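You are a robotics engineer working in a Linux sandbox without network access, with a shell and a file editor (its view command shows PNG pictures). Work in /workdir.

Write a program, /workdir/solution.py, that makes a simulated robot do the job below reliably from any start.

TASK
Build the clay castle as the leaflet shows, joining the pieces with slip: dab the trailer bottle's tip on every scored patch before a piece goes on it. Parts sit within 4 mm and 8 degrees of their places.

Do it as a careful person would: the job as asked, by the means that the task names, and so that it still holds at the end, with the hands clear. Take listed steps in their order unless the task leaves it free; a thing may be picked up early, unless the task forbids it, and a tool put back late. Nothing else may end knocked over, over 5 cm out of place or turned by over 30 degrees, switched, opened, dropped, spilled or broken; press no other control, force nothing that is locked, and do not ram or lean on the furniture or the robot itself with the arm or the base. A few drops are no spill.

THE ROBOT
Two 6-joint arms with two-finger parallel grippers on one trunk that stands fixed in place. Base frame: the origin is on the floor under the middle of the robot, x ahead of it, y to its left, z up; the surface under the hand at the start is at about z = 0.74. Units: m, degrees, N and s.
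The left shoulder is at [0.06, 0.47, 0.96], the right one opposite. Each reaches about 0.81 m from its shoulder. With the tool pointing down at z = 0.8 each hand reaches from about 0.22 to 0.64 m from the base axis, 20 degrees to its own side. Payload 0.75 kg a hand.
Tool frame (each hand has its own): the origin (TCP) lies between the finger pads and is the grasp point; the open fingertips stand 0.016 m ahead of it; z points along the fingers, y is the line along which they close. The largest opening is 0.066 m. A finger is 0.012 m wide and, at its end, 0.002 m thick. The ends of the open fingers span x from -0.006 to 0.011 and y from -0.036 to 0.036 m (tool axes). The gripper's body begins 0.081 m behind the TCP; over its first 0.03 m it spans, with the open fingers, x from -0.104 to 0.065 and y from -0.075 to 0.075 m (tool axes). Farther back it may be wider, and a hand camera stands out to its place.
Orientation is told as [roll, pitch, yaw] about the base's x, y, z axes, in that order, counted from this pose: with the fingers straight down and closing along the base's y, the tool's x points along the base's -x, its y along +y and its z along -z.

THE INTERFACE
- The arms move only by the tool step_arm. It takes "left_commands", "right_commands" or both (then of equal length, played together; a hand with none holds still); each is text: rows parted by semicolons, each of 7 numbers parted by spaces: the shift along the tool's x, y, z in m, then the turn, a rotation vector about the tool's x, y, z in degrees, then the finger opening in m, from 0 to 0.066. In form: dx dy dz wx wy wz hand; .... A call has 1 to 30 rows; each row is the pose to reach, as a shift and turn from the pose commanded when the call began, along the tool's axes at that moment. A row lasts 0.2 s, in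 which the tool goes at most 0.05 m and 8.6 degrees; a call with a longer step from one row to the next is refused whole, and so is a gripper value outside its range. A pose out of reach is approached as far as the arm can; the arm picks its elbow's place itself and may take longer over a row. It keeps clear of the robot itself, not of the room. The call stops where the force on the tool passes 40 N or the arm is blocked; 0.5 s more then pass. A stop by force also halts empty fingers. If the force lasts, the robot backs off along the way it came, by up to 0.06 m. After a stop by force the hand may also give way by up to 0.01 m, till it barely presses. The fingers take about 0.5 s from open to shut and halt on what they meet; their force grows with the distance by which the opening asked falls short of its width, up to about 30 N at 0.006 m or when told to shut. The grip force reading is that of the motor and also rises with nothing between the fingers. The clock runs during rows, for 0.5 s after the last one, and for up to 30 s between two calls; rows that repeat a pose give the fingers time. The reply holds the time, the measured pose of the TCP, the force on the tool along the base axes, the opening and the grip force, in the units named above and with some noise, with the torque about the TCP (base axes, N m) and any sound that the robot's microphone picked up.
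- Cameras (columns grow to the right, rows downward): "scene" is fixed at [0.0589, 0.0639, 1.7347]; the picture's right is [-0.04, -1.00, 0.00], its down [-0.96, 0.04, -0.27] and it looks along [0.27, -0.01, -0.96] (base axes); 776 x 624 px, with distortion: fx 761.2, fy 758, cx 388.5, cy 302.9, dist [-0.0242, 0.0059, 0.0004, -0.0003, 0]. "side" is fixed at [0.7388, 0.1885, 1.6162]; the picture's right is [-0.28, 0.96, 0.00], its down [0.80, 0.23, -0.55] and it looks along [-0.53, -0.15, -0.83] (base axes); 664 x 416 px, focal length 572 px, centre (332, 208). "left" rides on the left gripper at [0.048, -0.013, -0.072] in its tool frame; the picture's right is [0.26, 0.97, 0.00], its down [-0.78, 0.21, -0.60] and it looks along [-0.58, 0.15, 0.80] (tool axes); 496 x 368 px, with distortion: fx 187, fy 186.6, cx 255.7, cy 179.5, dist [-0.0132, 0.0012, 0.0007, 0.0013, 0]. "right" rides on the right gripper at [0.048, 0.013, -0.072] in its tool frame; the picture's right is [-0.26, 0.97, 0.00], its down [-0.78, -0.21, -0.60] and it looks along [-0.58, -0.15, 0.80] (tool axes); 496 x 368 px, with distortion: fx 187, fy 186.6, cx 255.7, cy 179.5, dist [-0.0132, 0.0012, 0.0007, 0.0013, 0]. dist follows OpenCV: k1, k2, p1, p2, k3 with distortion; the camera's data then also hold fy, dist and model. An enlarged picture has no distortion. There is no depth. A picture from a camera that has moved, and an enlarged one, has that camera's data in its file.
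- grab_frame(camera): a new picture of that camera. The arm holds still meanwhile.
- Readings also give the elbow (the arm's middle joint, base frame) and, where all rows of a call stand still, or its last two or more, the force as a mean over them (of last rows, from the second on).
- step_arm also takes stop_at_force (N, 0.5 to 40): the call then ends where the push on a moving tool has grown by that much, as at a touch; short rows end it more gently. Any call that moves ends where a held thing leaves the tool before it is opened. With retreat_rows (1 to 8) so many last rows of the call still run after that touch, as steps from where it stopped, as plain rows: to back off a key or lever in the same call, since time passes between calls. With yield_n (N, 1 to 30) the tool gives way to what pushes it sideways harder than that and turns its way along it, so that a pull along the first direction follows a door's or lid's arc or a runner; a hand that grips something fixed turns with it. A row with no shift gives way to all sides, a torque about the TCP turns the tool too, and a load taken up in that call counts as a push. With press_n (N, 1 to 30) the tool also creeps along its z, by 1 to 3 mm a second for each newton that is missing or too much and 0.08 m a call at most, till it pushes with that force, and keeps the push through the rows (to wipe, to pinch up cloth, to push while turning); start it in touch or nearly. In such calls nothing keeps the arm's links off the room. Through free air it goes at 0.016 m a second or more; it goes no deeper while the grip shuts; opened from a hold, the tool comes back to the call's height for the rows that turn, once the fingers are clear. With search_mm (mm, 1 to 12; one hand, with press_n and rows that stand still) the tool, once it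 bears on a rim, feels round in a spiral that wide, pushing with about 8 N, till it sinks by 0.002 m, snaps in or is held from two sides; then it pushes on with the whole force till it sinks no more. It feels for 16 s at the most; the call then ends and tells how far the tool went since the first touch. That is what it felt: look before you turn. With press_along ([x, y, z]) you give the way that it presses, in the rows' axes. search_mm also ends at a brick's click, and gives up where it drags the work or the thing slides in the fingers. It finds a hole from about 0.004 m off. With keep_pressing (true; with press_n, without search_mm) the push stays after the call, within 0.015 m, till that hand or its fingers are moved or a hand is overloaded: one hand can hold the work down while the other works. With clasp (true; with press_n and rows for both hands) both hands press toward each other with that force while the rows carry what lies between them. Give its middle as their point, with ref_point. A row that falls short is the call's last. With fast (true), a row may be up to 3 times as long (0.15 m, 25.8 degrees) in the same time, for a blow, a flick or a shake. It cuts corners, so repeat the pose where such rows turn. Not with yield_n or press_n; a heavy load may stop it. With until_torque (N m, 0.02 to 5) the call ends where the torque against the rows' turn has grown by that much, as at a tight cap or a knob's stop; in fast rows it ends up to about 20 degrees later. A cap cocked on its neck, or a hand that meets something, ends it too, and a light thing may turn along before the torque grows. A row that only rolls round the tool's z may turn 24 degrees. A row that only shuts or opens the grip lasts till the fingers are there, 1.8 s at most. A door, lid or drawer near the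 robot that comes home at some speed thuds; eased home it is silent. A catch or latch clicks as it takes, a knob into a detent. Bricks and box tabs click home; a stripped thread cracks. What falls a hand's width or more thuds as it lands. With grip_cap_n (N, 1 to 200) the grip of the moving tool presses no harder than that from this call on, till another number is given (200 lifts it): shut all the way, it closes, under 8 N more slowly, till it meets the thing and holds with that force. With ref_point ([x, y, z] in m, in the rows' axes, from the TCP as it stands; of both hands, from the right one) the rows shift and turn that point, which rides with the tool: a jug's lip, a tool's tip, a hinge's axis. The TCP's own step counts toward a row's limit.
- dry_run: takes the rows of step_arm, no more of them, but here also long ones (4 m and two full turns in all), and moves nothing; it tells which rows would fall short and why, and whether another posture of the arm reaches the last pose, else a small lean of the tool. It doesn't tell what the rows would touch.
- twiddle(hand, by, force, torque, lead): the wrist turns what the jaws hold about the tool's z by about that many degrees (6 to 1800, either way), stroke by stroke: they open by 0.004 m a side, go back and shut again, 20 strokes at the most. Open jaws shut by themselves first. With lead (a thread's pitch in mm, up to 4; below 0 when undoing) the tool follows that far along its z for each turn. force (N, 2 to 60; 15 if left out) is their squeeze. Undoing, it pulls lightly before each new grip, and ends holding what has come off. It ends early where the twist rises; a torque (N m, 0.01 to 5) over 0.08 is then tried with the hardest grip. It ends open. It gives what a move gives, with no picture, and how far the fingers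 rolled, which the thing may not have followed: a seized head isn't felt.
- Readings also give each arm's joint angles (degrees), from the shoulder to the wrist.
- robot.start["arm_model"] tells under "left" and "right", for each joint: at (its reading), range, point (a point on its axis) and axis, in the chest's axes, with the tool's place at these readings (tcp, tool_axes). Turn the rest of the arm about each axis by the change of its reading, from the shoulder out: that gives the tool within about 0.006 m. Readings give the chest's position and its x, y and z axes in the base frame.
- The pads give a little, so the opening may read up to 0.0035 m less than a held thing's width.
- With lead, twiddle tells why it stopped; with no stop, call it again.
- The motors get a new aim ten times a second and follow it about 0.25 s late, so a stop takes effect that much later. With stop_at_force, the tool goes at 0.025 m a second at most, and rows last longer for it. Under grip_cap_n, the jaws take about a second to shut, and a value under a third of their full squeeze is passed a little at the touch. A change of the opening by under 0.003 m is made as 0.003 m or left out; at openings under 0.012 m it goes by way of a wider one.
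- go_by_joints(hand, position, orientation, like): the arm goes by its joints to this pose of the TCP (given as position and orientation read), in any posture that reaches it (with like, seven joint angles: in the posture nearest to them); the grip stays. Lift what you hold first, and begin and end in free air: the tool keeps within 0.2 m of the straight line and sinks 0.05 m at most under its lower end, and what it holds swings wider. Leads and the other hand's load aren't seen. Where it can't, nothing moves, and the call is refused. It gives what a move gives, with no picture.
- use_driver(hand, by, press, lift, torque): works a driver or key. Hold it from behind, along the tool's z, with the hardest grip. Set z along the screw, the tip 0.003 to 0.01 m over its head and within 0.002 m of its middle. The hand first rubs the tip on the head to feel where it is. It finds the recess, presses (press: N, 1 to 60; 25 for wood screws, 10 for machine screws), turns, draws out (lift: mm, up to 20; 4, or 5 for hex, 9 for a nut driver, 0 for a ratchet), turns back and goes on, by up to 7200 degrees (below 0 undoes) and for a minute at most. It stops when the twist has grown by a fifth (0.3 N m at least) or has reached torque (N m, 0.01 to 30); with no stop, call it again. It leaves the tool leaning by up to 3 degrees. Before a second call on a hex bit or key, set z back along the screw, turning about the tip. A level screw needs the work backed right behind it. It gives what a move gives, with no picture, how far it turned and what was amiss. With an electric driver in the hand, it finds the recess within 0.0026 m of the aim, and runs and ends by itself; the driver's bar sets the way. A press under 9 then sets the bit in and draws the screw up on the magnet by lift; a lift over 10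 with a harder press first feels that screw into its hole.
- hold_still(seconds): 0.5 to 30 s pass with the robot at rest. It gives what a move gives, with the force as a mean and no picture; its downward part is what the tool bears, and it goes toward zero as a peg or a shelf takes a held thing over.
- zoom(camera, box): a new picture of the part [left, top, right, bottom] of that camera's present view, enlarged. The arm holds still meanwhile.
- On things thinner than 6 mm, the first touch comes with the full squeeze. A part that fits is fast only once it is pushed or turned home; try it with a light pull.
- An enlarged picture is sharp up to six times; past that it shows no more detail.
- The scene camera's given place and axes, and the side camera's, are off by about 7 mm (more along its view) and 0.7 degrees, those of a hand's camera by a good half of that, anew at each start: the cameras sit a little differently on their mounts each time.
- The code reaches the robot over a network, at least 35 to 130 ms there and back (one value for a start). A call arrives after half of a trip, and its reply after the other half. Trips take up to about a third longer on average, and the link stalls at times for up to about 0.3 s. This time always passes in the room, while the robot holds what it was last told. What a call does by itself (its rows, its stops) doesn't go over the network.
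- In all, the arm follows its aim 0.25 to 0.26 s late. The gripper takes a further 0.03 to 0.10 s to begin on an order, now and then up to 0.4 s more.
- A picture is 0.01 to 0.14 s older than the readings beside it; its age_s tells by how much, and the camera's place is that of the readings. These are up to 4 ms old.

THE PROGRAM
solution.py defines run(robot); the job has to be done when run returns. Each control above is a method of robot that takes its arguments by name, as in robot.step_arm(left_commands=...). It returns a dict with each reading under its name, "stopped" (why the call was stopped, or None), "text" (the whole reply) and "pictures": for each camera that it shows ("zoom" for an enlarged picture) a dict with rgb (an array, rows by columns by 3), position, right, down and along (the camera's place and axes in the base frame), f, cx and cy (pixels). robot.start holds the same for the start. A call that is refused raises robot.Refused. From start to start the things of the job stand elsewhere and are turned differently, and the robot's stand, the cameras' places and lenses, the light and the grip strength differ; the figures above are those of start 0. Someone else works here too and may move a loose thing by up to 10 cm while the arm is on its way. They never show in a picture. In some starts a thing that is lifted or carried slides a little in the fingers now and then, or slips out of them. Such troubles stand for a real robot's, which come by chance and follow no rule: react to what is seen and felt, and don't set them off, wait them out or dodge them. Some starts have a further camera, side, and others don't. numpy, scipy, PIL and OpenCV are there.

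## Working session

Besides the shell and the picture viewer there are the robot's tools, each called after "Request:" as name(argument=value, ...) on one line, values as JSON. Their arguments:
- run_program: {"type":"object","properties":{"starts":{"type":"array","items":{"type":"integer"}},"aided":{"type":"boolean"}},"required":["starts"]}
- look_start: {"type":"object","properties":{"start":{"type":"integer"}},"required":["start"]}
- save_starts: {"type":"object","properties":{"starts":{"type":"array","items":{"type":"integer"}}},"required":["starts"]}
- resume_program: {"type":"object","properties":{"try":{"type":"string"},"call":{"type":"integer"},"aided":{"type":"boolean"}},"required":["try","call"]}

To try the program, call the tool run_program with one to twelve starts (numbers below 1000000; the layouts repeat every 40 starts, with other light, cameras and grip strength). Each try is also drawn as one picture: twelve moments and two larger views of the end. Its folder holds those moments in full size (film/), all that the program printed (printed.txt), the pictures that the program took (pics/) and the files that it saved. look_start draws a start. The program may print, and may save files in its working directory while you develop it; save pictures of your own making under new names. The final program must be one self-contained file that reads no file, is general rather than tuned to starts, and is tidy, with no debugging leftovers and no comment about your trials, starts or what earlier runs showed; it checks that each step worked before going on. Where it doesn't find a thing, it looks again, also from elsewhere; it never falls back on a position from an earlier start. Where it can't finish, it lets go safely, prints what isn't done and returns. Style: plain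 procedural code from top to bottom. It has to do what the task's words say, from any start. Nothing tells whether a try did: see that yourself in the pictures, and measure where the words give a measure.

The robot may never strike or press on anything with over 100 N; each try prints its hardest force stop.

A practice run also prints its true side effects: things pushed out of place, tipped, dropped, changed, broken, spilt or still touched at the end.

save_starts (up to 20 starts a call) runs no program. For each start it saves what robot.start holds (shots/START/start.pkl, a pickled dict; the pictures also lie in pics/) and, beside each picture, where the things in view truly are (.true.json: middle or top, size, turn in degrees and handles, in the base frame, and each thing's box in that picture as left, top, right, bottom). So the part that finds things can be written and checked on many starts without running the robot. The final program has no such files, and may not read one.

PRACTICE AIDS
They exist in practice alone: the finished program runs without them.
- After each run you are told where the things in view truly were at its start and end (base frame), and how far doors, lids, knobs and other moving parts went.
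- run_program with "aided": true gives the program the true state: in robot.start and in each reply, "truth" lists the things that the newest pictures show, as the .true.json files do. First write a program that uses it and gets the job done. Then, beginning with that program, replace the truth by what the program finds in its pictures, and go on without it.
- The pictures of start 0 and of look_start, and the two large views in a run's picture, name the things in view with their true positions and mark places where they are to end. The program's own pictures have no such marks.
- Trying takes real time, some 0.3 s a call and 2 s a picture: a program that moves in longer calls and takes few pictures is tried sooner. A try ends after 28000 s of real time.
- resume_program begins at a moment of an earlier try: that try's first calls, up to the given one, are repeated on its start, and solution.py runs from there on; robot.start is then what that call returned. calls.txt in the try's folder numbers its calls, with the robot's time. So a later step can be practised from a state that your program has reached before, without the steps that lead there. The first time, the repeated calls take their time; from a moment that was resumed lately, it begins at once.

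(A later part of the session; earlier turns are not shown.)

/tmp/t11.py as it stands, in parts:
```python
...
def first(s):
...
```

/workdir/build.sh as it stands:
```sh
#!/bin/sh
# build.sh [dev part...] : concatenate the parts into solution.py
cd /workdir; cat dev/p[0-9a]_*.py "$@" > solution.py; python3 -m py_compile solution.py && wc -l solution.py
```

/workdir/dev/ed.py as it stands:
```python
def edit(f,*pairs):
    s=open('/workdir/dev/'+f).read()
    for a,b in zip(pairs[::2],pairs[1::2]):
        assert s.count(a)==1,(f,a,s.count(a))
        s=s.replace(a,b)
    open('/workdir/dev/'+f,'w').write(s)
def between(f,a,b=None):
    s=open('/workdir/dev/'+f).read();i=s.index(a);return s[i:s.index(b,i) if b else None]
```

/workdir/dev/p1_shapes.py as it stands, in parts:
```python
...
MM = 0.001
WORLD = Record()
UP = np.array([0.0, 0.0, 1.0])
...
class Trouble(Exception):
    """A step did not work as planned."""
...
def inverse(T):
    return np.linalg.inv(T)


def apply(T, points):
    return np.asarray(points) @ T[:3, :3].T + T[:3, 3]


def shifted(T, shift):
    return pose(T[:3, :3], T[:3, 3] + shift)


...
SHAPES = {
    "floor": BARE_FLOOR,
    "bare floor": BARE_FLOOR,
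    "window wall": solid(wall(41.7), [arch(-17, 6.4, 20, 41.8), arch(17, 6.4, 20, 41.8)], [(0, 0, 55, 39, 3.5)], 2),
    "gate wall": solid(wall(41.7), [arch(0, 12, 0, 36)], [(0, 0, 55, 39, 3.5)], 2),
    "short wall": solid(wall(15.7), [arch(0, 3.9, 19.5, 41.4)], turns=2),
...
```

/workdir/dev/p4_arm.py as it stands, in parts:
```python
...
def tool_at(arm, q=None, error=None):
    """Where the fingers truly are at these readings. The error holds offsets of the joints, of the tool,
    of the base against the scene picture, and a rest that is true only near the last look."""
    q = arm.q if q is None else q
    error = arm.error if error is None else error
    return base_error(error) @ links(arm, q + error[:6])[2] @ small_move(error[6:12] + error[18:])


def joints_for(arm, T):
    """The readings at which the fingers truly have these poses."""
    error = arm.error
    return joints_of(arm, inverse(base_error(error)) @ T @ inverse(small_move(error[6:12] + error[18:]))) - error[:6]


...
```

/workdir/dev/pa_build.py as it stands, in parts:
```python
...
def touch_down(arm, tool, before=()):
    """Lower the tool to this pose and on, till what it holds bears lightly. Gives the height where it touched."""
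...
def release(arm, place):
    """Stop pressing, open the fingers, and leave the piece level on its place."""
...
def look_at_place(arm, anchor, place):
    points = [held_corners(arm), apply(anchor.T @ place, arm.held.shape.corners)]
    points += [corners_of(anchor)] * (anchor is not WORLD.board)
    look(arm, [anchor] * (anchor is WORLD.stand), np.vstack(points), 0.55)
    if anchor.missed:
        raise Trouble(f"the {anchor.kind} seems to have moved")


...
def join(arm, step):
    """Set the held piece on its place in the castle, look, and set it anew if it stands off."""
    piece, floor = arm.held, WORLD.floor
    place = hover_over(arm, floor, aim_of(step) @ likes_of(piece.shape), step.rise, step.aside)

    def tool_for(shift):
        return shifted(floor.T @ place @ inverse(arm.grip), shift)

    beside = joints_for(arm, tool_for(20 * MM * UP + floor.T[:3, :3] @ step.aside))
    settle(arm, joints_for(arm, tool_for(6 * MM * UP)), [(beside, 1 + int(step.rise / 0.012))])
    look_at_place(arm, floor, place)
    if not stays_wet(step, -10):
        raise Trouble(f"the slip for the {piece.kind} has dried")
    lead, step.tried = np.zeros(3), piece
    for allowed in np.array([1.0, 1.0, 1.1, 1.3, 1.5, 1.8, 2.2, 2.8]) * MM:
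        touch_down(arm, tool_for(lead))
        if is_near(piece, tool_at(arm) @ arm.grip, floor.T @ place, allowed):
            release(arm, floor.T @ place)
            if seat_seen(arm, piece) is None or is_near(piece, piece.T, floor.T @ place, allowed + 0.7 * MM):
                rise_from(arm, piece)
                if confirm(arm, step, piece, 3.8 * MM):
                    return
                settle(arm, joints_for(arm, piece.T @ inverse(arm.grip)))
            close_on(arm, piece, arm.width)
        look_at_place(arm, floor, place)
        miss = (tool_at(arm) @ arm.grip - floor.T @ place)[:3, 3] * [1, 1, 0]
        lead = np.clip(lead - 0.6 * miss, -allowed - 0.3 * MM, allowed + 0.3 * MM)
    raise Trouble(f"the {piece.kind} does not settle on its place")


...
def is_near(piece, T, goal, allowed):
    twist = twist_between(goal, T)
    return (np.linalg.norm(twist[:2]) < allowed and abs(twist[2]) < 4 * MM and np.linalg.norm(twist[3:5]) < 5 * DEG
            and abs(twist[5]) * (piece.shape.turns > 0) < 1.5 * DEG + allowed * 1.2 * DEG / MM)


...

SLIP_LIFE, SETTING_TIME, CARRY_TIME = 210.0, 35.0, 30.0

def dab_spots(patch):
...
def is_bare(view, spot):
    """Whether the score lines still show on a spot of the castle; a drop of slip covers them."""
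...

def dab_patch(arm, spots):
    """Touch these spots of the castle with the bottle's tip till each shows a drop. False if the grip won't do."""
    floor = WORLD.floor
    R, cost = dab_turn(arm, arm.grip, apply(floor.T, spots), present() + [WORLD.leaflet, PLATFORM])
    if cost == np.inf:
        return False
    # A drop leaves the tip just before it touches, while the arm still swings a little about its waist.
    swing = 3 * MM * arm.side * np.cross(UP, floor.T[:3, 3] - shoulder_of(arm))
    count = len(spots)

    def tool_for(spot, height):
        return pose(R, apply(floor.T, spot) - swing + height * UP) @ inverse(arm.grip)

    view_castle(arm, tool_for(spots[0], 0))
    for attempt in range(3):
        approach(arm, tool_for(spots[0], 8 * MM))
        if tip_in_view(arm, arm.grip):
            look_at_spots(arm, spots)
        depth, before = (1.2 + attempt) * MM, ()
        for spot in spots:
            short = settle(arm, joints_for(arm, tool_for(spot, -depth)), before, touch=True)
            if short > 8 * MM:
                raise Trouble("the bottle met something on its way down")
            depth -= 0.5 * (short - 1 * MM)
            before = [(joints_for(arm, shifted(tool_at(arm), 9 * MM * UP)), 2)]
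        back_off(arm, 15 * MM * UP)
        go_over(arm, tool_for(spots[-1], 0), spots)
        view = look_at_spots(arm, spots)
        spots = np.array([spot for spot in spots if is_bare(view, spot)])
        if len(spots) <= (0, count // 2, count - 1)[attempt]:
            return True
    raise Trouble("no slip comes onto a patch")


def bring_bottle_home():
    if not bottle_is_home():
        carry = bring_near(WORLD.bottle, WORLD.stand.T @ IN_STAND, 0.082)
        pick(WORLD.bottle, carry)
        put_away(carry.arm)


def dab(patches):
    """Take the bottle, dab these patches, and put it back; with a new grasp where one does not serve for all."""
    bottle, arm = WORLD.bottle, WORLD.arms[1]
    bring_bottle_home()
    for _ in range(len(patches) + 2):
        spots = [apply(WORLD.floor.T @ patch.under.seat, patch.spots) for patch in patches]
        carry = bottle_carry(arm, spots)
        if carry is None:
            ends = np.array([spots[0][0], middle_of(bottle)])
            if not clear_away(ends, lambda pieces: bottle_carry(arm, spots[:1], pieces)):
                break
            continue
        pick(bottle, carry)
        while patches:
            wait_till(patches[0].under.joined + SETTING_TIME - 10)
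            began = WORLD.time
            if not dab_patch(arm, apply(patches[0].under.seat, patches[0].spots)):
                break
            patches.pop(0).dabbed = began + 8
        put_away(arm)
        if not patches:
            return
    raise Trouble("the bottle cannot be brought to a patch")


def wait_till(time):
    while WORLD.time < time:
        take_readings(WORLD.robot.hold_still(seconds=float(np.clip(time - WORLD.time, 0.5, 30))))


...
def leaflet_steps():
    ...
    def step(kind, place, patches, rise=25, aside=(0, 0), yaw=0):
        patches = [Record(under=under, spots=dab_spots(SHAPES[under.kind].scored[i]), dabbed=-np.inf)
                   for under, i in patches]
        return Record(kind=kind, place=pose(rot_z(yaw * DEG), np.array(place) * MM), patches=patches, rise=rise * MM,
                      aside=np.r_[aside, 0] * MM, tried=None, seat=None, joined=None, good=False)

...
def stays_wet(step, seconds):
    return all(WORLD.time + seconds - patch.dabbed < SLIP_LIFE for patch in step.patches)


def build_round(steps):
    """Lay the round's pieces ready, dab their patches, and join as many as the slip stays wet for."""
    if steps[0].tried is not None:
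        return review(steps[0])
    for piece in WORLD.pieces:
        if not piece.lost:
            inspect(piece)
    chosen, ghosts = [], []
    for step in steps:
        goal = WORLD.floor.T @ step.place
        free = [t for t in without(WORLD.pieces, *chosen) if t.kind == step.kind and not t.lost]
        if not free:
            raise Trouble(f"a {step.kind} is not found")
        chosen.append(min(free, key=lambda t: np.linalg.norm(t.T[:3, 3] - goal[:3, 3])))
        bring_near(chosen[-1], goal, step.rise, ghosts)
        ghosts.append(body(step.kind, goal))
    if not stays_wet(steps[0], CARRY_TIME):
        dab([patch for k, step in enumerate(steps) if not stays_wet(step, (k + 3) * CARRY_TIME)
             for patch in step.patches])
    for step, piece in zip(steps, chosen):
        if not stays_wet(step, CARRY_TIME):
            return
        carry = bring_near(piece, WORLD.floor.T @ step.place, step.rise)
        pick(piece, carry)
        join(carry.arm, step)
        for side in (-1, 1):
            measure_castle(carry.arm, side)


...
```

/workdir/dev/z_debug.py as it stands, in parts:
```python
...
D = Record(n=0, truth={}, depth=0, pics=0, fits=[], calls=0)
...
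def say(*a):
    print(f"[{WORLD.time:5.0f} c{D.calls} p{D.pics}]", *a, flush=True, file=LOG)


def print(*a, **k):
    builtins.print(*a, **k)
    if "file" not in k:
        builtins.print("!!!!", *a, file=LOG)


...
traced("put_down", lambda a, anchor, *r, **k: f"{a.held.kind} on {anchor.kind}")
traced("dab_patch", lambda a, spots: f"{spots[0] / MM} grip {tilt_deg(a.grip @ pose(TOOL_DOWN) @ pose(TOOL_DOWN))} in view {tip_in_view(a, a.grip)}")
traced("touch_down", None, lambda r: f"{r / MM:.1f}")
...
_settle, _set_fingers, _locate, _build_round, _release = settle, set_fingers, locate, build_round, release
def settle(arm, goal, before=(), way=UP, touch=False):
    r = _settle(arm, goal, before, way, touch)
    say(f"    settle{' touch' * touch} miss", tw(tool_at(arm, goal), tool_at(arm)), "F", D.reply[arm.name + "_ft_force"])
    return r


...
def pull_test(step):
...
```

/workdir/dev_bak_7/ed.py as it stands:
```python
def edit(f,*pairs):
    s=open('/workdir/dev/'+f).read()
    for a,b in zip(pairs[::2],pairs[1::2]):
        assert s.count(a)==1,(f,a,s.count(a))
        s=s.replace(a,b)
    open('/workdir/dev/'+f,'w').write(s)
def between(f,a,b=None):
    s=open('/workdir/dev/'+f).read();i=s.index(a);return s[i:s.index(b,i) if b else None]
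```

```bash
cd /workdir/dev; export OMP_NUM_THREADS=1; python3 - <<'E'
from ed import *
old=between('pa_build.py','    beside = joints_for(arm, tool_for(20 * MM','            release(arm, floor.T @ place)')
edit('pa_build.py',old,'''    beside = joints_for(arm, tool_for(20 * MM * UP + floor.T[:3, :3] @ step.aside))
    if settle(arm, joints_for(arm, tool_for(6 * MM * UP)), [(beside, 1 + int(step.rise / 0.012))]) > 10 * MM:
        raise Trouble(f"the {piece.kind} met something on its way down")
    look_at_place(arm, floor, place)
    lead = np.zeros(3)
    for allowed in np.array([1.0, 1.0, 1.1, 1.3, 1.5, 1.8, 2.2, 2.8]) * MM:
        if not stays_wet(step, 0):
            raise Trouble(f"the slip for the {piece.kind} has dried")
        step.tried = piece
        height = touch_down(arm, tool_for(lead))
        if height > 12 * MM:
            raise Trouble(f"the {piece.kind} met something on its way down")
        if abs(height) > 3.5 * MM:  # The touch tells better than the pictures how low it hangs.
            arm.grip = arm.first_grip = inverse(tool_at(arm)) @ shifted(tool_at(arm) @ arm.grip, -height * UP)
        elif is_near(piece, tool_at(arm) @ arm.grip, floor.T @ place, allowed):
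''',
'SLIP_LIFE, SETTING_TIME, CARRY_TIME = 210.0, 35.0, 30.0','SLIP_LIFE, DRYING_TIME, SETTING_TIME, CARRY_TIME = 250.0, 360.0, 35.0, 35.0',
'''def dab_patch(arm, spots):
    """Touch these spots of the castle with the bottle's tip till each shows a drop. False if the grip won't do."""
    floor = WORLD.floor
''','''def dab_patch(arm, patch):
    """Touch the patch's spots with the bottle's tip till each shows a drop. False if the grip won't do."""
    floor, spots, stained = WORLD.floor, apply(patch.under.seat, patch.spots), patch.touched > 0
''',
'''        depth, before = (1.2 + attempt) * MM, ()
        for spot in spots:
''','''        depth, before = (1.2 + attempt) * MM, ()
        for spot in spots:
            patch.touched = WORLD.time
''',
'''        spots = np.array([spot for spot in spots if is_bare(view, spot)])
''','''        # Dried drops look like fresh ones, so a stained patch is gone over twice.
        spots = np.array([spot for spot in spots if is_bare(view, spot) or stained and attempt == 0])
''',
'if not dab_patch(arm, apply(patches[0].under.seat, patches[0].spots)):','if not dab_patch(arm, patches[0]):',
'''    """Take the bottle, dab these patches, and put it back; with a new grasp where one does not serve for all."""
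    bottle, arm = WORLD.bottle, WORLD.arms[1]
    bring_bottle_home()
''','''    """Take the bottle, dab these patches, and put it back; with a new grasp where one does not serve for all.
    Fresh slip does not take on stale drops, so those have to dry first."""
    bottle, arm = WORLD.bottle, WORLD.arms[1]
    bring_bottle_home()
    wait_till(max(patch.touched for patch in patches) + DRYING_TIME)
''',
'''        patches = [Record(under=under, spots=dab_spots(SHAPES[under.kind].scored[i]), dabbed=-np.inf)
''','''        patches = [Record(under=under, spots=dab_spots(SHAPES[under.kind].scored[i]), dabbed=-np.inf, touched=-np.inf)
''',
'''        dab([patch for k, step in enumerate(steps) if not stays_wet(step, (k + 3) * CARRY_TIME)
             for patch in step.patches])
''','''        dab([patch for step in steps for patch in step.patches])
''')
edit('z_debug.py','''lambda a, spots: f"{spots[0] / MM} grip''','''lambda a, p: f"{apply(p.under.seat, p.spots)[0] / MM} grip''')
E
cat mock.py | head -30; cat p8_locate.py | sed -n 95,176p
```

```text
exec(open('/workdir/dev/dbg.py').read())
import traceback
TA=json.load(open('/workdir/truth_all.json'))
MOUNT={'right':pose(Rotation.from_matrix([[-.2563,-.7753,-.5772],[.9666,-.2058,-.1528],[0,-.5971,.8022]]).as_matrix(),(.0483,.0129,-.0723))}
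M=Record();FLOOR0=SHAPES["floor"]
class Rob:
    class Refused(Exception): pass
    def hold_still(s,seconds): WORLD.time+=seconds;M.waited+=seconds;return None
def take_readings(r):
    if r is not None:
        WORLD.time=0
        for arm in WORLD.arms: arm.q=joints_of(arm,read_pose(r,arm));arm.opening=.066
def drive(arm,legs):
    if not min(joint_room(g) for g,_ in legs)>-5*DEG: raise Trouble('cannot reach '+str([(g/DEG).round() for g,_ in legs]))
    last=arm.q
    for goal,rows in legs:
        tw=twist_between(links(arm,last)[2],links(arm,goal)[2])
        rows=max(rows,int(max(np.linalg.norm(tw[:3])/0.04,np.linalg.norm(tw[3:])/(7.5*DEG),np.abs(goal-last).max()/(7.5*DEG)))+1)
        WORLD.time+=.2*rows
        if WORLD.leaflet is not None:
          for q in steps_between(arm,last,goal):
            for t in present()+[WORLD.leaflet]:
                g=gap(with_load(arm,tool_at(arm,q)),[t],.001)
                if g<-0.0032 and not(arm.held is WORLD.bottle and t is WORLD.stand): M.hits.add('%s/%s'%(t.kind,arm.held.kind if arm.held else '-'))
        last=goal
    WORLD.time+=.6;arm.q=last;arm.parked=False
def set_fingers(arm,o):
    arm.asked=float(np.clip(o,0,WIDEST));arm.opening=o if o else M.width;WORLD.time+=1.2
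def send(*a): WORLD.time+=.7
def measure_castle(arm,side):
        grid = project(survey.coarse, board_grid(np.arange(-0.36, 0.4, 0.05), np.arange(-0.1, 0.16, 0.05), [0.04]))
        for found in detect(survey, ["stand"], [(pixel, 1.0) for pixel in grid]):
            take_over(stand, found, survey)
    if bottle.lost and not stand.lost:
        home = body("bottle", stand.T @ IN_STAND)
        survey.things = [t for t in survey.things if "stand" not in t.kind] + [stand]
        judge(survey, home, spread([1, 1, 2], [2, 2, 0]))
        elsewhere = detect(survey, ["bottle"]) if home.match < 0.5 else []
        if elsewhere:
            take_over(bottle, elsewhere[0], survey)
        elif home.match > 0.3:
            bottle.T, bottle.lost, bottle.flat, bottle.sure = stand.T @ IN_STAND, False, False, True
    tell_long_walls_apart()


def find_things():
    """Look over the table with the scene camera, and with the hands for what that does not show."""
    locate(scene_plan(), True)
    left, right = WORLD.arms
    for arm, along in ((left, -0.2), (left, -0.38), (right, 0.0), (right, 0.24)):
        if any(t.lost for t in WORLD.things) and arm.held is None and not WORLD.floor.lost:
            locate(hand_plan(arm, along), False)
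    for thing in WORLD.things:
        thing.missed = False


def bottle_is_home():
    return np.linalg.norm((inverse(WORLD.stand.T @ IN_STAND) @ WORLD.bottle.T)[:3, 3]) < 15 * MM


def aligned(T, piece):
    """Of the poses that have the same outline as T, the one turned least from the piece's."""
    turns = [v.turn for v in piece.variants] or [np.eye(4)]
    return max((T @ turn @ like for turn in turns for like in likes_of(piece.shape)),
               key=lambda A: np.trace(A[:3, :3].T @ piece.T[:3, :3]))


def telling_side(piece, sides_seen):
    """The direction from which a look would tell most about a piece."""
    faces = [(piece.T @ v.turn)[:3, 2] for v in piece.variants if v.odds > piece.variants[0].odds - 2.01]
    if "wall" in piece.kind:
        faces = [piece.T[:3, 1], -piece.T[:3, 1]]
    home = shoulder_of(nearest_arm(middle_of(piece))) - middle_of(piece)
    sides = [np.array([0.7 * np.cos(a), 0.7 * np.sin(a), 0.71]) for a in np.arange(16) * np.pi / 8]
    return max(sides, key=lambda side: sum(np.clip(face @ side, 0, 0.6) for face in faces) * (not piece.known)
               + 0.5 * home @ side - 2 * sum(max(side @ seen - 0.55, 0) for seen in sides_seen))


def refute(piece):
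    piece.lost = True
    WORLD.refuted.append((outline_kind(piece), middle_of(piece)))


def inspect(piece):
    """Look at a piece from several sides till two looks agree on its pose and it is clear which way up it is."""
    arm = nearest_arm(middle_of(piece))
    sides_seen, last = [], None
    while not (piece.sure and (piece.known or not piece.variants)):
        if len(sides_seen) == (3 if last is None else 6):
            if piece.sure:
                piece.known = True
                return
            refute(piece)
            raise Trouble(f"the {piece.kind} is not where it seemed to lie")
        use_arm(arm)
        arm.asked = WIDEST
        sides_seen.append(telling_side(piece, sides_seen))
        go_view(arm, middle_of(piece), 0.14 + piece.shape.radius, sides_seen[-1])
        try:
            look(arm, [piece], corners_of(piece), 0.45,
                 [] if piece.sure else [piece.T] + [aligned(T, piece) for T in piece.rivals])
        except Trouble:
            if piece.sure:
                refute(piece)
                raise
            continue
        if last is not None and not piece.sure:
            last = aligned(last, piece)
            turned = rot_vector(last[:3, :3].T @ piece.T[:3, :3]) * [1, 1, piece.shape.turns > 0]
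            piece.sure = (np.linalg.norm(apply(last, piece.shape.middle) - middle_of(piece)) < 6 * MM
                          and np.linalg.norm(turned) < 6 * DEG)
        last = piece.T
```

```bash
cd /workdir; cat > dev/x7.py <<'E'


_join = join
D.first = {}


def join(arm, step):
    _join(arm, step)
    steps = [s for r in WORLD.rounds for s in r]
    k = [s is step for s in steps].index(True)
    print("JOIN", k, step.kind, "age", [round(step.joined - p.dabbed) for p in step.patches],
          "first", [round(step.joined - D.first[id(p)]) for p in step.patches])
    if k in (1, 7, 9):
        wait_till(WORLD.time + 170)


_dab_patch = dab_patch


def dab_patch(arm, patch):
    D.first.setdefault(id(patch), WORLD.time + 8)
    return _dab_patch(arm, patch)


def build_round(steps):
    say("ROUND", [s.kind for s in steps])
    _build_round(steps)
    for s in steps:
        if s.joined and s.patches[0].dabbed > D.first[id(s.patches[0])] + 100:
            pull_test(s)
E
./build.sh dev/z_debug.py dev/x7.py
```

```text
2773 solution.py
```

Request:
run_program(starts=[3049,3072,3005,3021], aided=true)

```text
start 3049: the program ran to its end; ended at 2247 s after 849 calls; force stops 0; side effects: none; picture: runs/048_start3049/film.png
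truly, at the start (base frame, m): castle floor middle [0.538, 0.031, 0.753], turned -76.0 degrees; gate wall middle [0.473, 0.22, 0.776], turned -90.0 degrees; window wall middle [0.545, 0.205, 0.776], turned -90.0 degrees; short wall middle [0.639, 0.294, 0.763], turned 5.0 degrees; round tower middle [0.537, 0.349, 0.783], turned -112.0 degrees; cone roof middle [0.377, -0.149, 0.769], turned -77.0 degrees; short wall middle [0.369, 0.165, 0.776], turned 134.0 degrees; round tower middle [0.364, 0.22, 0.783], turned -42.0 degrees; cone roof middle [0.389, -0.26, 0.769], turned 74.0 degrees; battlement roof middle [0.525, -0.148, 0.758], turned -90.0 degrees; square turret middle [0.437, 0.112, 0.762], turned -109.0 degrees; pyramid spire middle [0.369, 0.074, 0.765], turned 154.0 degrees; slip trailer bottle middle [0.495, -0.255, 0.829], turned -90.0 degrees; clay pieces board middle [0.465, 0.03, 0.744], turned -90.0 degrees; trailer stand middle [0.495, -0.255, 0.786], turned -90.0 degrees
truly, at the end (base frame, m): castle floor middle [0.529, 0.028, 0.753], turned -74.0 degrees; gate wall middle [0.513, 0.024, 0.786], turned 107.0 degrees; window wall middle [0.557, 0.036, 0.786], turned -73.0 degrees; short wall middle [0.545, -0.004, 0.786], turned -164.0 degrees; round tower middle [0.553, -0.034, 0.794], turned 133.0 degrees; cone roof middle [0.517, 0.098, 0.849], turned -104.0 degrees; short wall middle [0.523, 0.066, 0.787], turned 18.0 degrees; round tower middle [0.517, 0.097, 0.794], turned -179.0 degrees; cone roof middle [0.553, -0.035, 0.849], turned -120.0 degrees; battlement roof middle [0.534, 0.03, 0.824], turned -73.0 degrees; square turret middle [0.535, 0.029, 0.839], turned 106.0 degrees; pyramid spire middle [0.535, 0.028, 0.87], turned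 -164.0 degrees; slip trailer bottle middle [0.493, -0.254, 0.829], turned -93.0 degrees; slip brush middle [0.618, 0.52, 0.746], turned -93.0 degrees; black engobe brush middle [0.618, 0.75, 0.746], turned -88.0 degrees; trailer stand middle [0.492, -0.255, 0.786], turned -90.0 degrees
JOIN 0 window wall age [129] first [129]
JOIN 1 short wall age [151] first [151]
JOIN 2 short wall age [130] first [546]
JOIN 3 gate wall age [146, 118] first [577, 562]
PULL short wall tool 0 floor 1 piece 0
PULL gate wall tool 5 floor 5 piece 5
JOIN 4 roof age [86, 66] first [86, 66]
JOIN 5 turret age [56] first [56]
JOIN 6 spire age [95] first [95]
1236 s: the left hand lost its hold
JOIN 7 tower age [137] first [137]
JOIN 8 tower age [64] first [456]
PULL tower tool 2 floor 2 piece 1
JOIN 9 cone age [77] first [77]
2135 s: the cone is not where the right hand expected it
JOIN 10 cone age [91] first [478]
PULL cone tool 2 floor 1 piece 2

start 3072: the program ran to its end; ended at 1241 s after 586 calls; force stops 0; side effects: none; picture: runs/048_start3072/film.png
truly, at the start (base frame, m): castle floor middle [0.514, -0.026, 0.753], turned -176.0 degrees; gate wall middle [0.473, 0.12, 0.776], turned -90.0 degrees; window wall middle [0.545, 0.105, 0.776], turned -90.0 degrees; short wall middle [0.369, 0.126, 0.776], turned -161.0 degrees; round tower middle [0.521, 0.258, 0.783], turned 164.0 degrees; cone roof middle [0.377, -0.178, 0.769], turned -74.0 degrees; short wall middle [0.634, 0.193, 0.757], turned 97.0 degrees; round tower middle [0.416, 0.222, 0.783], turned -92.0 degrees; cone roof middle [0.497, -0.155, 0.769], turned 162.0 degrees; battlement roof middle [0.525, -0.248, 0.758], turned -90.0 degrees; square turret middle [0.377, 0.018, 0.762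], turned -23.0 degrees; pyramid spire middle [0.421, -0.328, 0.765], turned -115.0 degrees; slip trailer bottle middle [0.495, -0.355, 0.829], turned -90.0 degrees; trailer stand middle [0.495, -0.355, 0.786], turned -90.0 degrees; clay pieces board middle [0.465, -0.07, 0.744], turned -90.0 degrees; castle leaflet middle [0.722, -0.09, 0.873], turned -90.0 degrees
truly, at the end (base frame, m): castle floor middle [0.507, -0.022, 0.753], turned -174.0 degrees; gate wall middle [0.503, -0.002, 0.786], turned -175.0 degrees; window wall middle [0.51, -0.05, 0.786], turned -174.0 degrees; short wall middle [0.469, -0.03, 0.786], turned 97.0 degrees; round tower middle [0.521, 0.258, 0.783], turned 164.0 degrees; cone roof middle [0.377, -0.178, 0.769], turned -74.0 degrees; short wall middle [0.543, -0.022, 0.786], turned -85.0 degrees; round tower middle [0.416, 0.222, 0.783], turned -92.0 degrees; cone roof middle [0.497, -0.155, 0.769], turned 162.0 degrees; battlement roof middle [0.525, -0.248, 0.758], turned -90.0 degrees; square turret middle [0.377, 0.018, 0.762], turned -23.0 degrees; pyramid spire middle [0.421, -0.328, 0.765], turned -115.0 degrees; trailer stand middle [0.494, -0.358, 0.786], turned -91.0 degrees; slip trailer bottle middle [0.525, -0.236, 0.777], turned 0.0 degrees; clay pieces board middle [0.465, -0.07, 0.744], turned -90.0 degrees; castle leaflet middle [0.722, -0.09, 0.873], turned -90.0 degrees
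truly, parts that move: left table drawer slides from 0 (shut) to 320 (open) mm: 0 at the start, 0 to 0 on the way, 0 at the end
JOIN 0 window wall age [119] first [119]
JOIN 1 short wall age [161] first [161]
JOIN 2 short wall age [163] first [582]
JOIN 3 gate wall age [162, 127] first [607, 591]
PULL short wall tool 3 floor 3 piece 3
PULL gate wall tool 14 floor 0 piece 15
1000 s: the bottle is not where the right hand expected it
1066 s: the bottle is not where it seemed to lie
1080 s: no grasp takes the roof to its place
1113 s: the bottle is not where the right hand expected it
1128 s: the bottle is not where the right hand expected it
1143 s: the bottle is not where the right hand expected it
1170 s: the fingers did not close on the bottle
1181 s: the bottle is not where the right hand expected it
1196 s: the bottle is not where the right hand expected it
1211 s: the bottle is not where the right hand expected it
1226 s: the bottle is not where the right hand expected it
1241 s: the bottle is not where the right hand expected it

start 3005: the program ran to its end; ended at 2194 s after 795 calls; force stops 0; side effects: none; picture: runs/048_start3005/film.png
truly, at the start (base frame, m): castle floor middle [0.438, -0.103, 0.753], turned 88.0 degrees; gate wall middle [0.373, 0.07, 0.776], turned -90.0 degrees; window wall middle [0.445, 0.055, 0.776], turned -90.0 degrees; short wall middle [0.307, -0.157, 0.776], turned -24.0 degrees; round tower middle [0.455, 0.2, 0.783], turned 38.0 degrees; cone roof middle [0.316, -0.207, 0.769], turned 92.0 degrees; short wall middle [0.279, -0.113, 0.776], turned 152.0 degrees; round tower middle [0.321, 0.202, 0.783], turned 31.0 degrees; cone roof middle [0.287, -0.374, 0.769], turned -73.0 degrees;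 battlement roof middle [0.449, -0.261, 0.758], turned -92.0 degrees; square turret middle [0.343, -0.105, 0.762], turned -178.0 degrees; pyramid spire middle [0.255, -0.028, 0.765], turned -173.0 degrees; slip trailer bottle middle [0.395, -0.405, 0.829], turned -90.0 degrees; clay pieces board middle [0.365, -0.12, 0.744], turned -90.0 degrees; trailer stand middle [0.395, -0.405, 0.786], turned -90.0 degrees; wire scoring tool middle [0.523, 0.159, 0.746], turned -86.0 degrees
truly, at the end (base frame, m): castle floor middle [0.415, -0.105, 0.753], turned 85.0 degrees; gate wall middle [0.433, -0.107, 0.786], turned -95.0 degrees; window wall middle [0.387, -0.102, 0.786], turned -95.0 degrees; short wall middle [0.406, -0.143, 0.786], turned 174.0 degrees; round tower middle [0.404, -0.169, 0.794], turned -25.0 degrees; cone roof middle [0.403, -0.17, 0.849], turned 151.0 degrees; short wall middle [0.415, -0.068, 0.786], turned 173.0 degrees; round tower middle [0.413, -0.036, 0.794], turned -109.0 degrees; cone roof middle [0.414, -0.036, 0.849], turned 28.0 degrees; battlement roof middle [0.409, -0.104, 0.823], turned -95.0 degrees; square turret middle [0.409, -0.105, 0.838], turned 176.0 degrees; pyramid spire middle [0.409, -0.105, 0.869], turned 175.0 degrees; slip trailer bottle middle [0.396, -0.402, 0.829], turned -86.0 degrees; trailer stand middle [0.395, -0.404, 0.786], turned -90.0 degrees; black engobe brush middle [0.518, 0.6, 0.746], turned -88.0 degrees; slip brush middle [0.518, 0.37, 0.746], turned -93.0 degrees
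truly, parts that move: right table drawer slides from 0 (shut) to 320 (open) mm: 0 at the start, 0 to 0 on the way, 0 at the end
JOIN 0 window wall age [121] first [121]
JOIN 1 short wall age [131] first [131]
JOIN 2 short wall age [158] first [582]
JOIN 3 gate wall age [153, 122] first [596, 580]
PULL short wall tool 5 floor 6 piece 5
PULL gate wall tool 5 floor 6 piece 5
JOIN 4 roof age [79, 58] first [79, 58]
JOIN 5 turret age [49] first [49]
JOIN 6 spire age [88] first [88]
JOIN 7 tower age [122] first [122]
1472 s: the right hand lost its hold
JOIN 8 tower age [92] first [494]
PULL tower tool 2 floor 1 piece 1
JOIN 9 cone age [62] first [62]
JOIN 10 cone age [70] first [452]
PULL cone tool 5 floor 4 piece 4

start 3021: the program ran to its end; ended at 2178 s after 777 calls; force stops 0; side effects: none; picture: runs/048_start3021/film.png
truly, at the start (base frame, m): castle floor middle [0.468, -0.02, 0.753], turned -90.0 degrees; gate wall middle [0.423, 0.17, 0.776], turned -90.0 degrees; window wall middle [0.495, 0.155, 0.776], turned -90.0 degrees; short wall middle [0.302, 0.281, 0.776], turned 27.0 degrees; round tower middle [0.315, 0.163, 0.783], turned 26.0 degrees; cone roof middle [0.375, -0.311, 0.769], turned 91.0 degrees; short wall middle [0.353, 0.299, 0.776], turned 14.0 degrees; round tower middle [0.357, 0.254, 0.783], turned -94.0 degrees; cone roof middle [0.312, -0.261, 0.769], turned 97.0 degrees; battlement roof middle [0.513, -0.188, 0.758], turned -65.0 degrees; square turret middle [0.401, -0.157, 0.762], turned -63.0 degrees; pyramid spire middle [0.359, 0.013, 0.765], turned 170.0 degrees; clay pieces board middle [0.415, -0.02, 0.744], turned -90.0 degrees; wire scoring tool middle [0.573, 0.259, 0.746], turned -86.0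 degrees; slip trailer bottle middle [0.445, -0.305, 0.829], turned -90.0 degrees; slip brush middle [0.568, 0.47, 0.746], turned -93.0 degrees
truly, at the end (base frame, m): castle floor middle [0.455, -0.027, 0.753], turned -89.0 degrees; gate wall middle [0.439, -0.026, 0.786], turned 92.0 degrees; window wall middle [0.484, -0.027, 0.786], turned -88.0 degrees; short wall middle [0.462, -0.064, 0.786], turned 1.0 degrees; round tower middle [0.46, 0.041, 0.794], turned -155.0 degrees; cone roof middle [0.463, -0.095, 0.849], turned -132.0 degrees; short wall middle [0.461, 0.009, 0.786], turned -179.0 degrees; round tower middle [0.463, -0.095, 0.793], turned 72.0 degrees; cone roof middle [0.459, 0.042, 0.85], turned -49.0 degrees; battlement roof middle [0.461, -0.027, 0.824], turned 91.0 degrees; square turret middle [0.461, -0.027, 0.838], turned -88.0 degrees; pyramid spire middle [0.461, -0.026, 0.869], turned -179.0 degrees; slip trailer bottle middle [0.439, -0.308, 0.829], turned -91.0 degrees; black engobe brush middle [0.568, 0.7, 0.746], turned -88.0 degrees; trailer stand middle [0.438, -0.307, 0.786], turned -90.0 degrees; slip brush middle [0.568, 0.47, 0.746], turned -93.0 degrees
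JOIN 0 window wall age [130] first [130]
JOIN 1 short wall age [163] first [163]
JOIN 2 short wall age [124] first [541]
JOIN 3 gate wall age [135, 105] first [565, 550]
PULL short wall tool 3 floor 3 piece 4
PULL gate wall tool 2 floor 2 piece 2
JOIN 4 roof age [82, 60] first [82, 60]
JOIN 5 turret age [49] first [49]
JOIN 6 spire age [104] first [104]
JOIN 7 tower age [127] first [127]
JOIN 8 tower age [63] first [452]
PULL tower tool 4 floor 3 piece 4
JOIN 9 cone age [67] first [67]
JOIN 10 cone age [69] first [448]
PULL cone tool 3 floor 2 piece 3
```

```bash
cd /workdir/dev; export OMP_NUM_THREADS=1; grep -n "dab_patch\|!!!!\|BARE\|\] pick\|\] join\|put_down\|recover" ../runs/048_start3072/log.txt | cut -c1-130 | head -70; python3 dabpics.py 48_3072: 2>&1 | tail -3
```

```text
1:[    0 c0 p0] recover 
18:[   88 c38 p20] pick window wall left tilt 30 at [550.1  91.  748. ] cost 5.1
24:[   99 c44 p21] put_down window wall on board
34:[  112 c53 p24] pick short wall left tilt 28 at [612.7 176.2 756.9] cost 27.1
41:[  131 c60 p26] put_down short wall on board
48:[  142 c67 p28] pick short wall right tilt 30 at [394.4  51.4 752.8] cost 19.8
55:[  168 c76 p29] put_down short wall on board
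63:[  184 c85 p31] pick short wall right tilt 30 at [ 463.5 -248.8  752.8] cost 12.4
68:[  195 c90 p32] put_down short wall on board
75:[  210 c98 p34] pick gate wall left tilt 0 at [477.9 106.2 748. ] cost 5.3
84:[  235 c108 p36] put_down gate wall on board
92:[  247 c116 p38] pick bottle right tilt 20 at [ 499.8 -369.7  760. ] cost 0.1
97:[  261 c122 p39] dab_patch [-30.8  22.   10. ] grip 20 in view True
107:[  285 c134 p42] dab_patch [-37.  -10.5  10. ] grip 20 in view True
115:[  301 c144 p45] dab_patch [ 37.  -10.5  10. ] grip 20 in view True
123:[  317 c154 p48] dab_patch [-37.8 -22.   10. ] grip 20 in view True
131:[  333 c164 p51] dab_patch [ 17.6 -22.   10. ] grip 20 in view True
139:[  349 c174 p54] put_down bottle on stand
145:[  360 c180 p55] pick window wall right tilt 20 at [372.4 -94.2 748. ] cost 0.4
150:[  369 c185 p56] join window wall
163:!!!! JOIN 0 window wall age [119] first [119]
170:[  394 c203 p64] pick short wall right tilt 40 at [ 440.7 -253.5  747.9] cost 5.7
175:[  404 c208 p65] join short wall
215:!!!! JOIN 1 short wall age [161] first [161]
224:[  704 c260 p82] pick bottle right tilt 40 at [ 501.9 -368.6  760. ] cost 3.8
230:[  721 c266 p83] dab_patch [ 37.  -10.5  10. ] grip 40 in view True
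244:[  762 c284 p88] dab_patch [-37.8 -22.   10. ] grip 41 in view True
256:[  797 c300 p91] dab_patch [ 17.6 -22.   10. ] grip 39 in view True
270:[  827 c318 p96] put_down bottle on stand
278:[  842 c326 p98] pick short wall left tilt 30 at [373.7 112.2 748. ] cost 2.1
283:[  856 c332 p99] join short wall
308:!!!! JOIN 2 short wall age [163] first [582]
315:[  896 c361 p111] pick gate wall right tilt 30 at [460.4  65.1 748. ] cost 1.6
320:[  914 c368 p112] join gate wall
333:!!!! JOIN 3 gate wall age [162, 127] first [607, 591]
347:!!!! PULL short wall tool 3 floor 3 piece 3
356:!!!! PULL gate wall tool 14 floor 0 piece 15
359:[  995 c415 p128] pick bottle right tilt 20 at [ 502.6 -365.2  760. ] cost 0.1
362:!!!! 1000 s: the bottle is not where the right hand expected it
363:[ 1000 c417 p129] recover 
374:!!!! 1066 s: the bottle is not where it seemed to lie
375:[ 1066 c443 p144] recover 
382:!!!! 1080 s: no grasp takes the roof to its place
383:[ 1080 c457 p154] recover 
386:[ 1105 c467 p162] pick bottle right tilt 20 at [ 499.7 -370.7  760. ] cost 0.1
389:!!!! 1113 s: the bottle is not where the right hand expected it
390:[ 1113 c469 p163] recover 
394:[ 1123 c481 p172] pick bottle right tilt 20 at [ 499.7 -370.7  760. ] cost 0.1
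397:!!!! 1128 s: the bottle is not where the right hand expected it
398:[ 1128 c483 p173] recover 
402:[ 1138 c495 p182] pick bottle right tilt 20 at [ 499.7 -370.7  760. ] cost 0.1
405:!!!! 1143 s: the bottle is not where the right hand expected it
406:[ 1143 c497 p183] recover 
410:[ 1154 c509 p192] pick bottle right tilt 20 at [ 499.7 -370.7  760. ] cost 0.1
420:!!!! 1170 s: the fingers did not close on the bottle
421:[ 1170 c518 p195] recover 
424:[ 1175 c528 p203] pick bottle right tilt 20 at [ 499.7 -370.7  760. ] cost 0.1
427:!!!! 1181 s: the bottle is not where the right hand expected it
428:[ 1181 c530 p204] recover 
432:[ 1191 c542 p213] pick bottle right tilt 20 at [ 499.7 -370.7  760. ] cost 0.1
435:!!!! 1196 s: the bottle is not where the right hand expected it
436:[ 1196 c544 p214] recover 
440:[ 1206 c556 p223] pick bottle right tilt 20 at [ 499.7 -370.7  760. ] cost 0.1
443:!!!! 1211 s: the bottle is not where the right hand expected it
444:[ 1211 c558 p224] recover 
448:[ 1221 c570 p233] pick bottle right tilt 20 at [ 499.7 -370.7  760. ] cost 0.1
451:!!!! 1226 s: the bottle is not where the right hand expected it
452:[ 1226 c572 p234] recover 
456:[ 1236 c584 p243] pick bottle right tilt 20 at [ 499.7 -370.7  760. ] cost 0.1
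459:!!!! 1241 s: the bottle is not where the right hand expected it
  im,S=flat_view(run,*L[i]);im=np.ascontiguousarray(im[...,::-1]);im=np.clip(im*(150/np.median(im[50:90])),0,255).astype(np.uint8)
/workdir/dev/dabpics.py:28: RuntimeWarning: invalid value encountered in cast
  im,S=flat_view(run,*L[i]);im=np.ascontiguousarray(im[...,::-1]);im=np.clip(im*(150/np.median(im[50:90])),0,255).astype(np.uint8)
```

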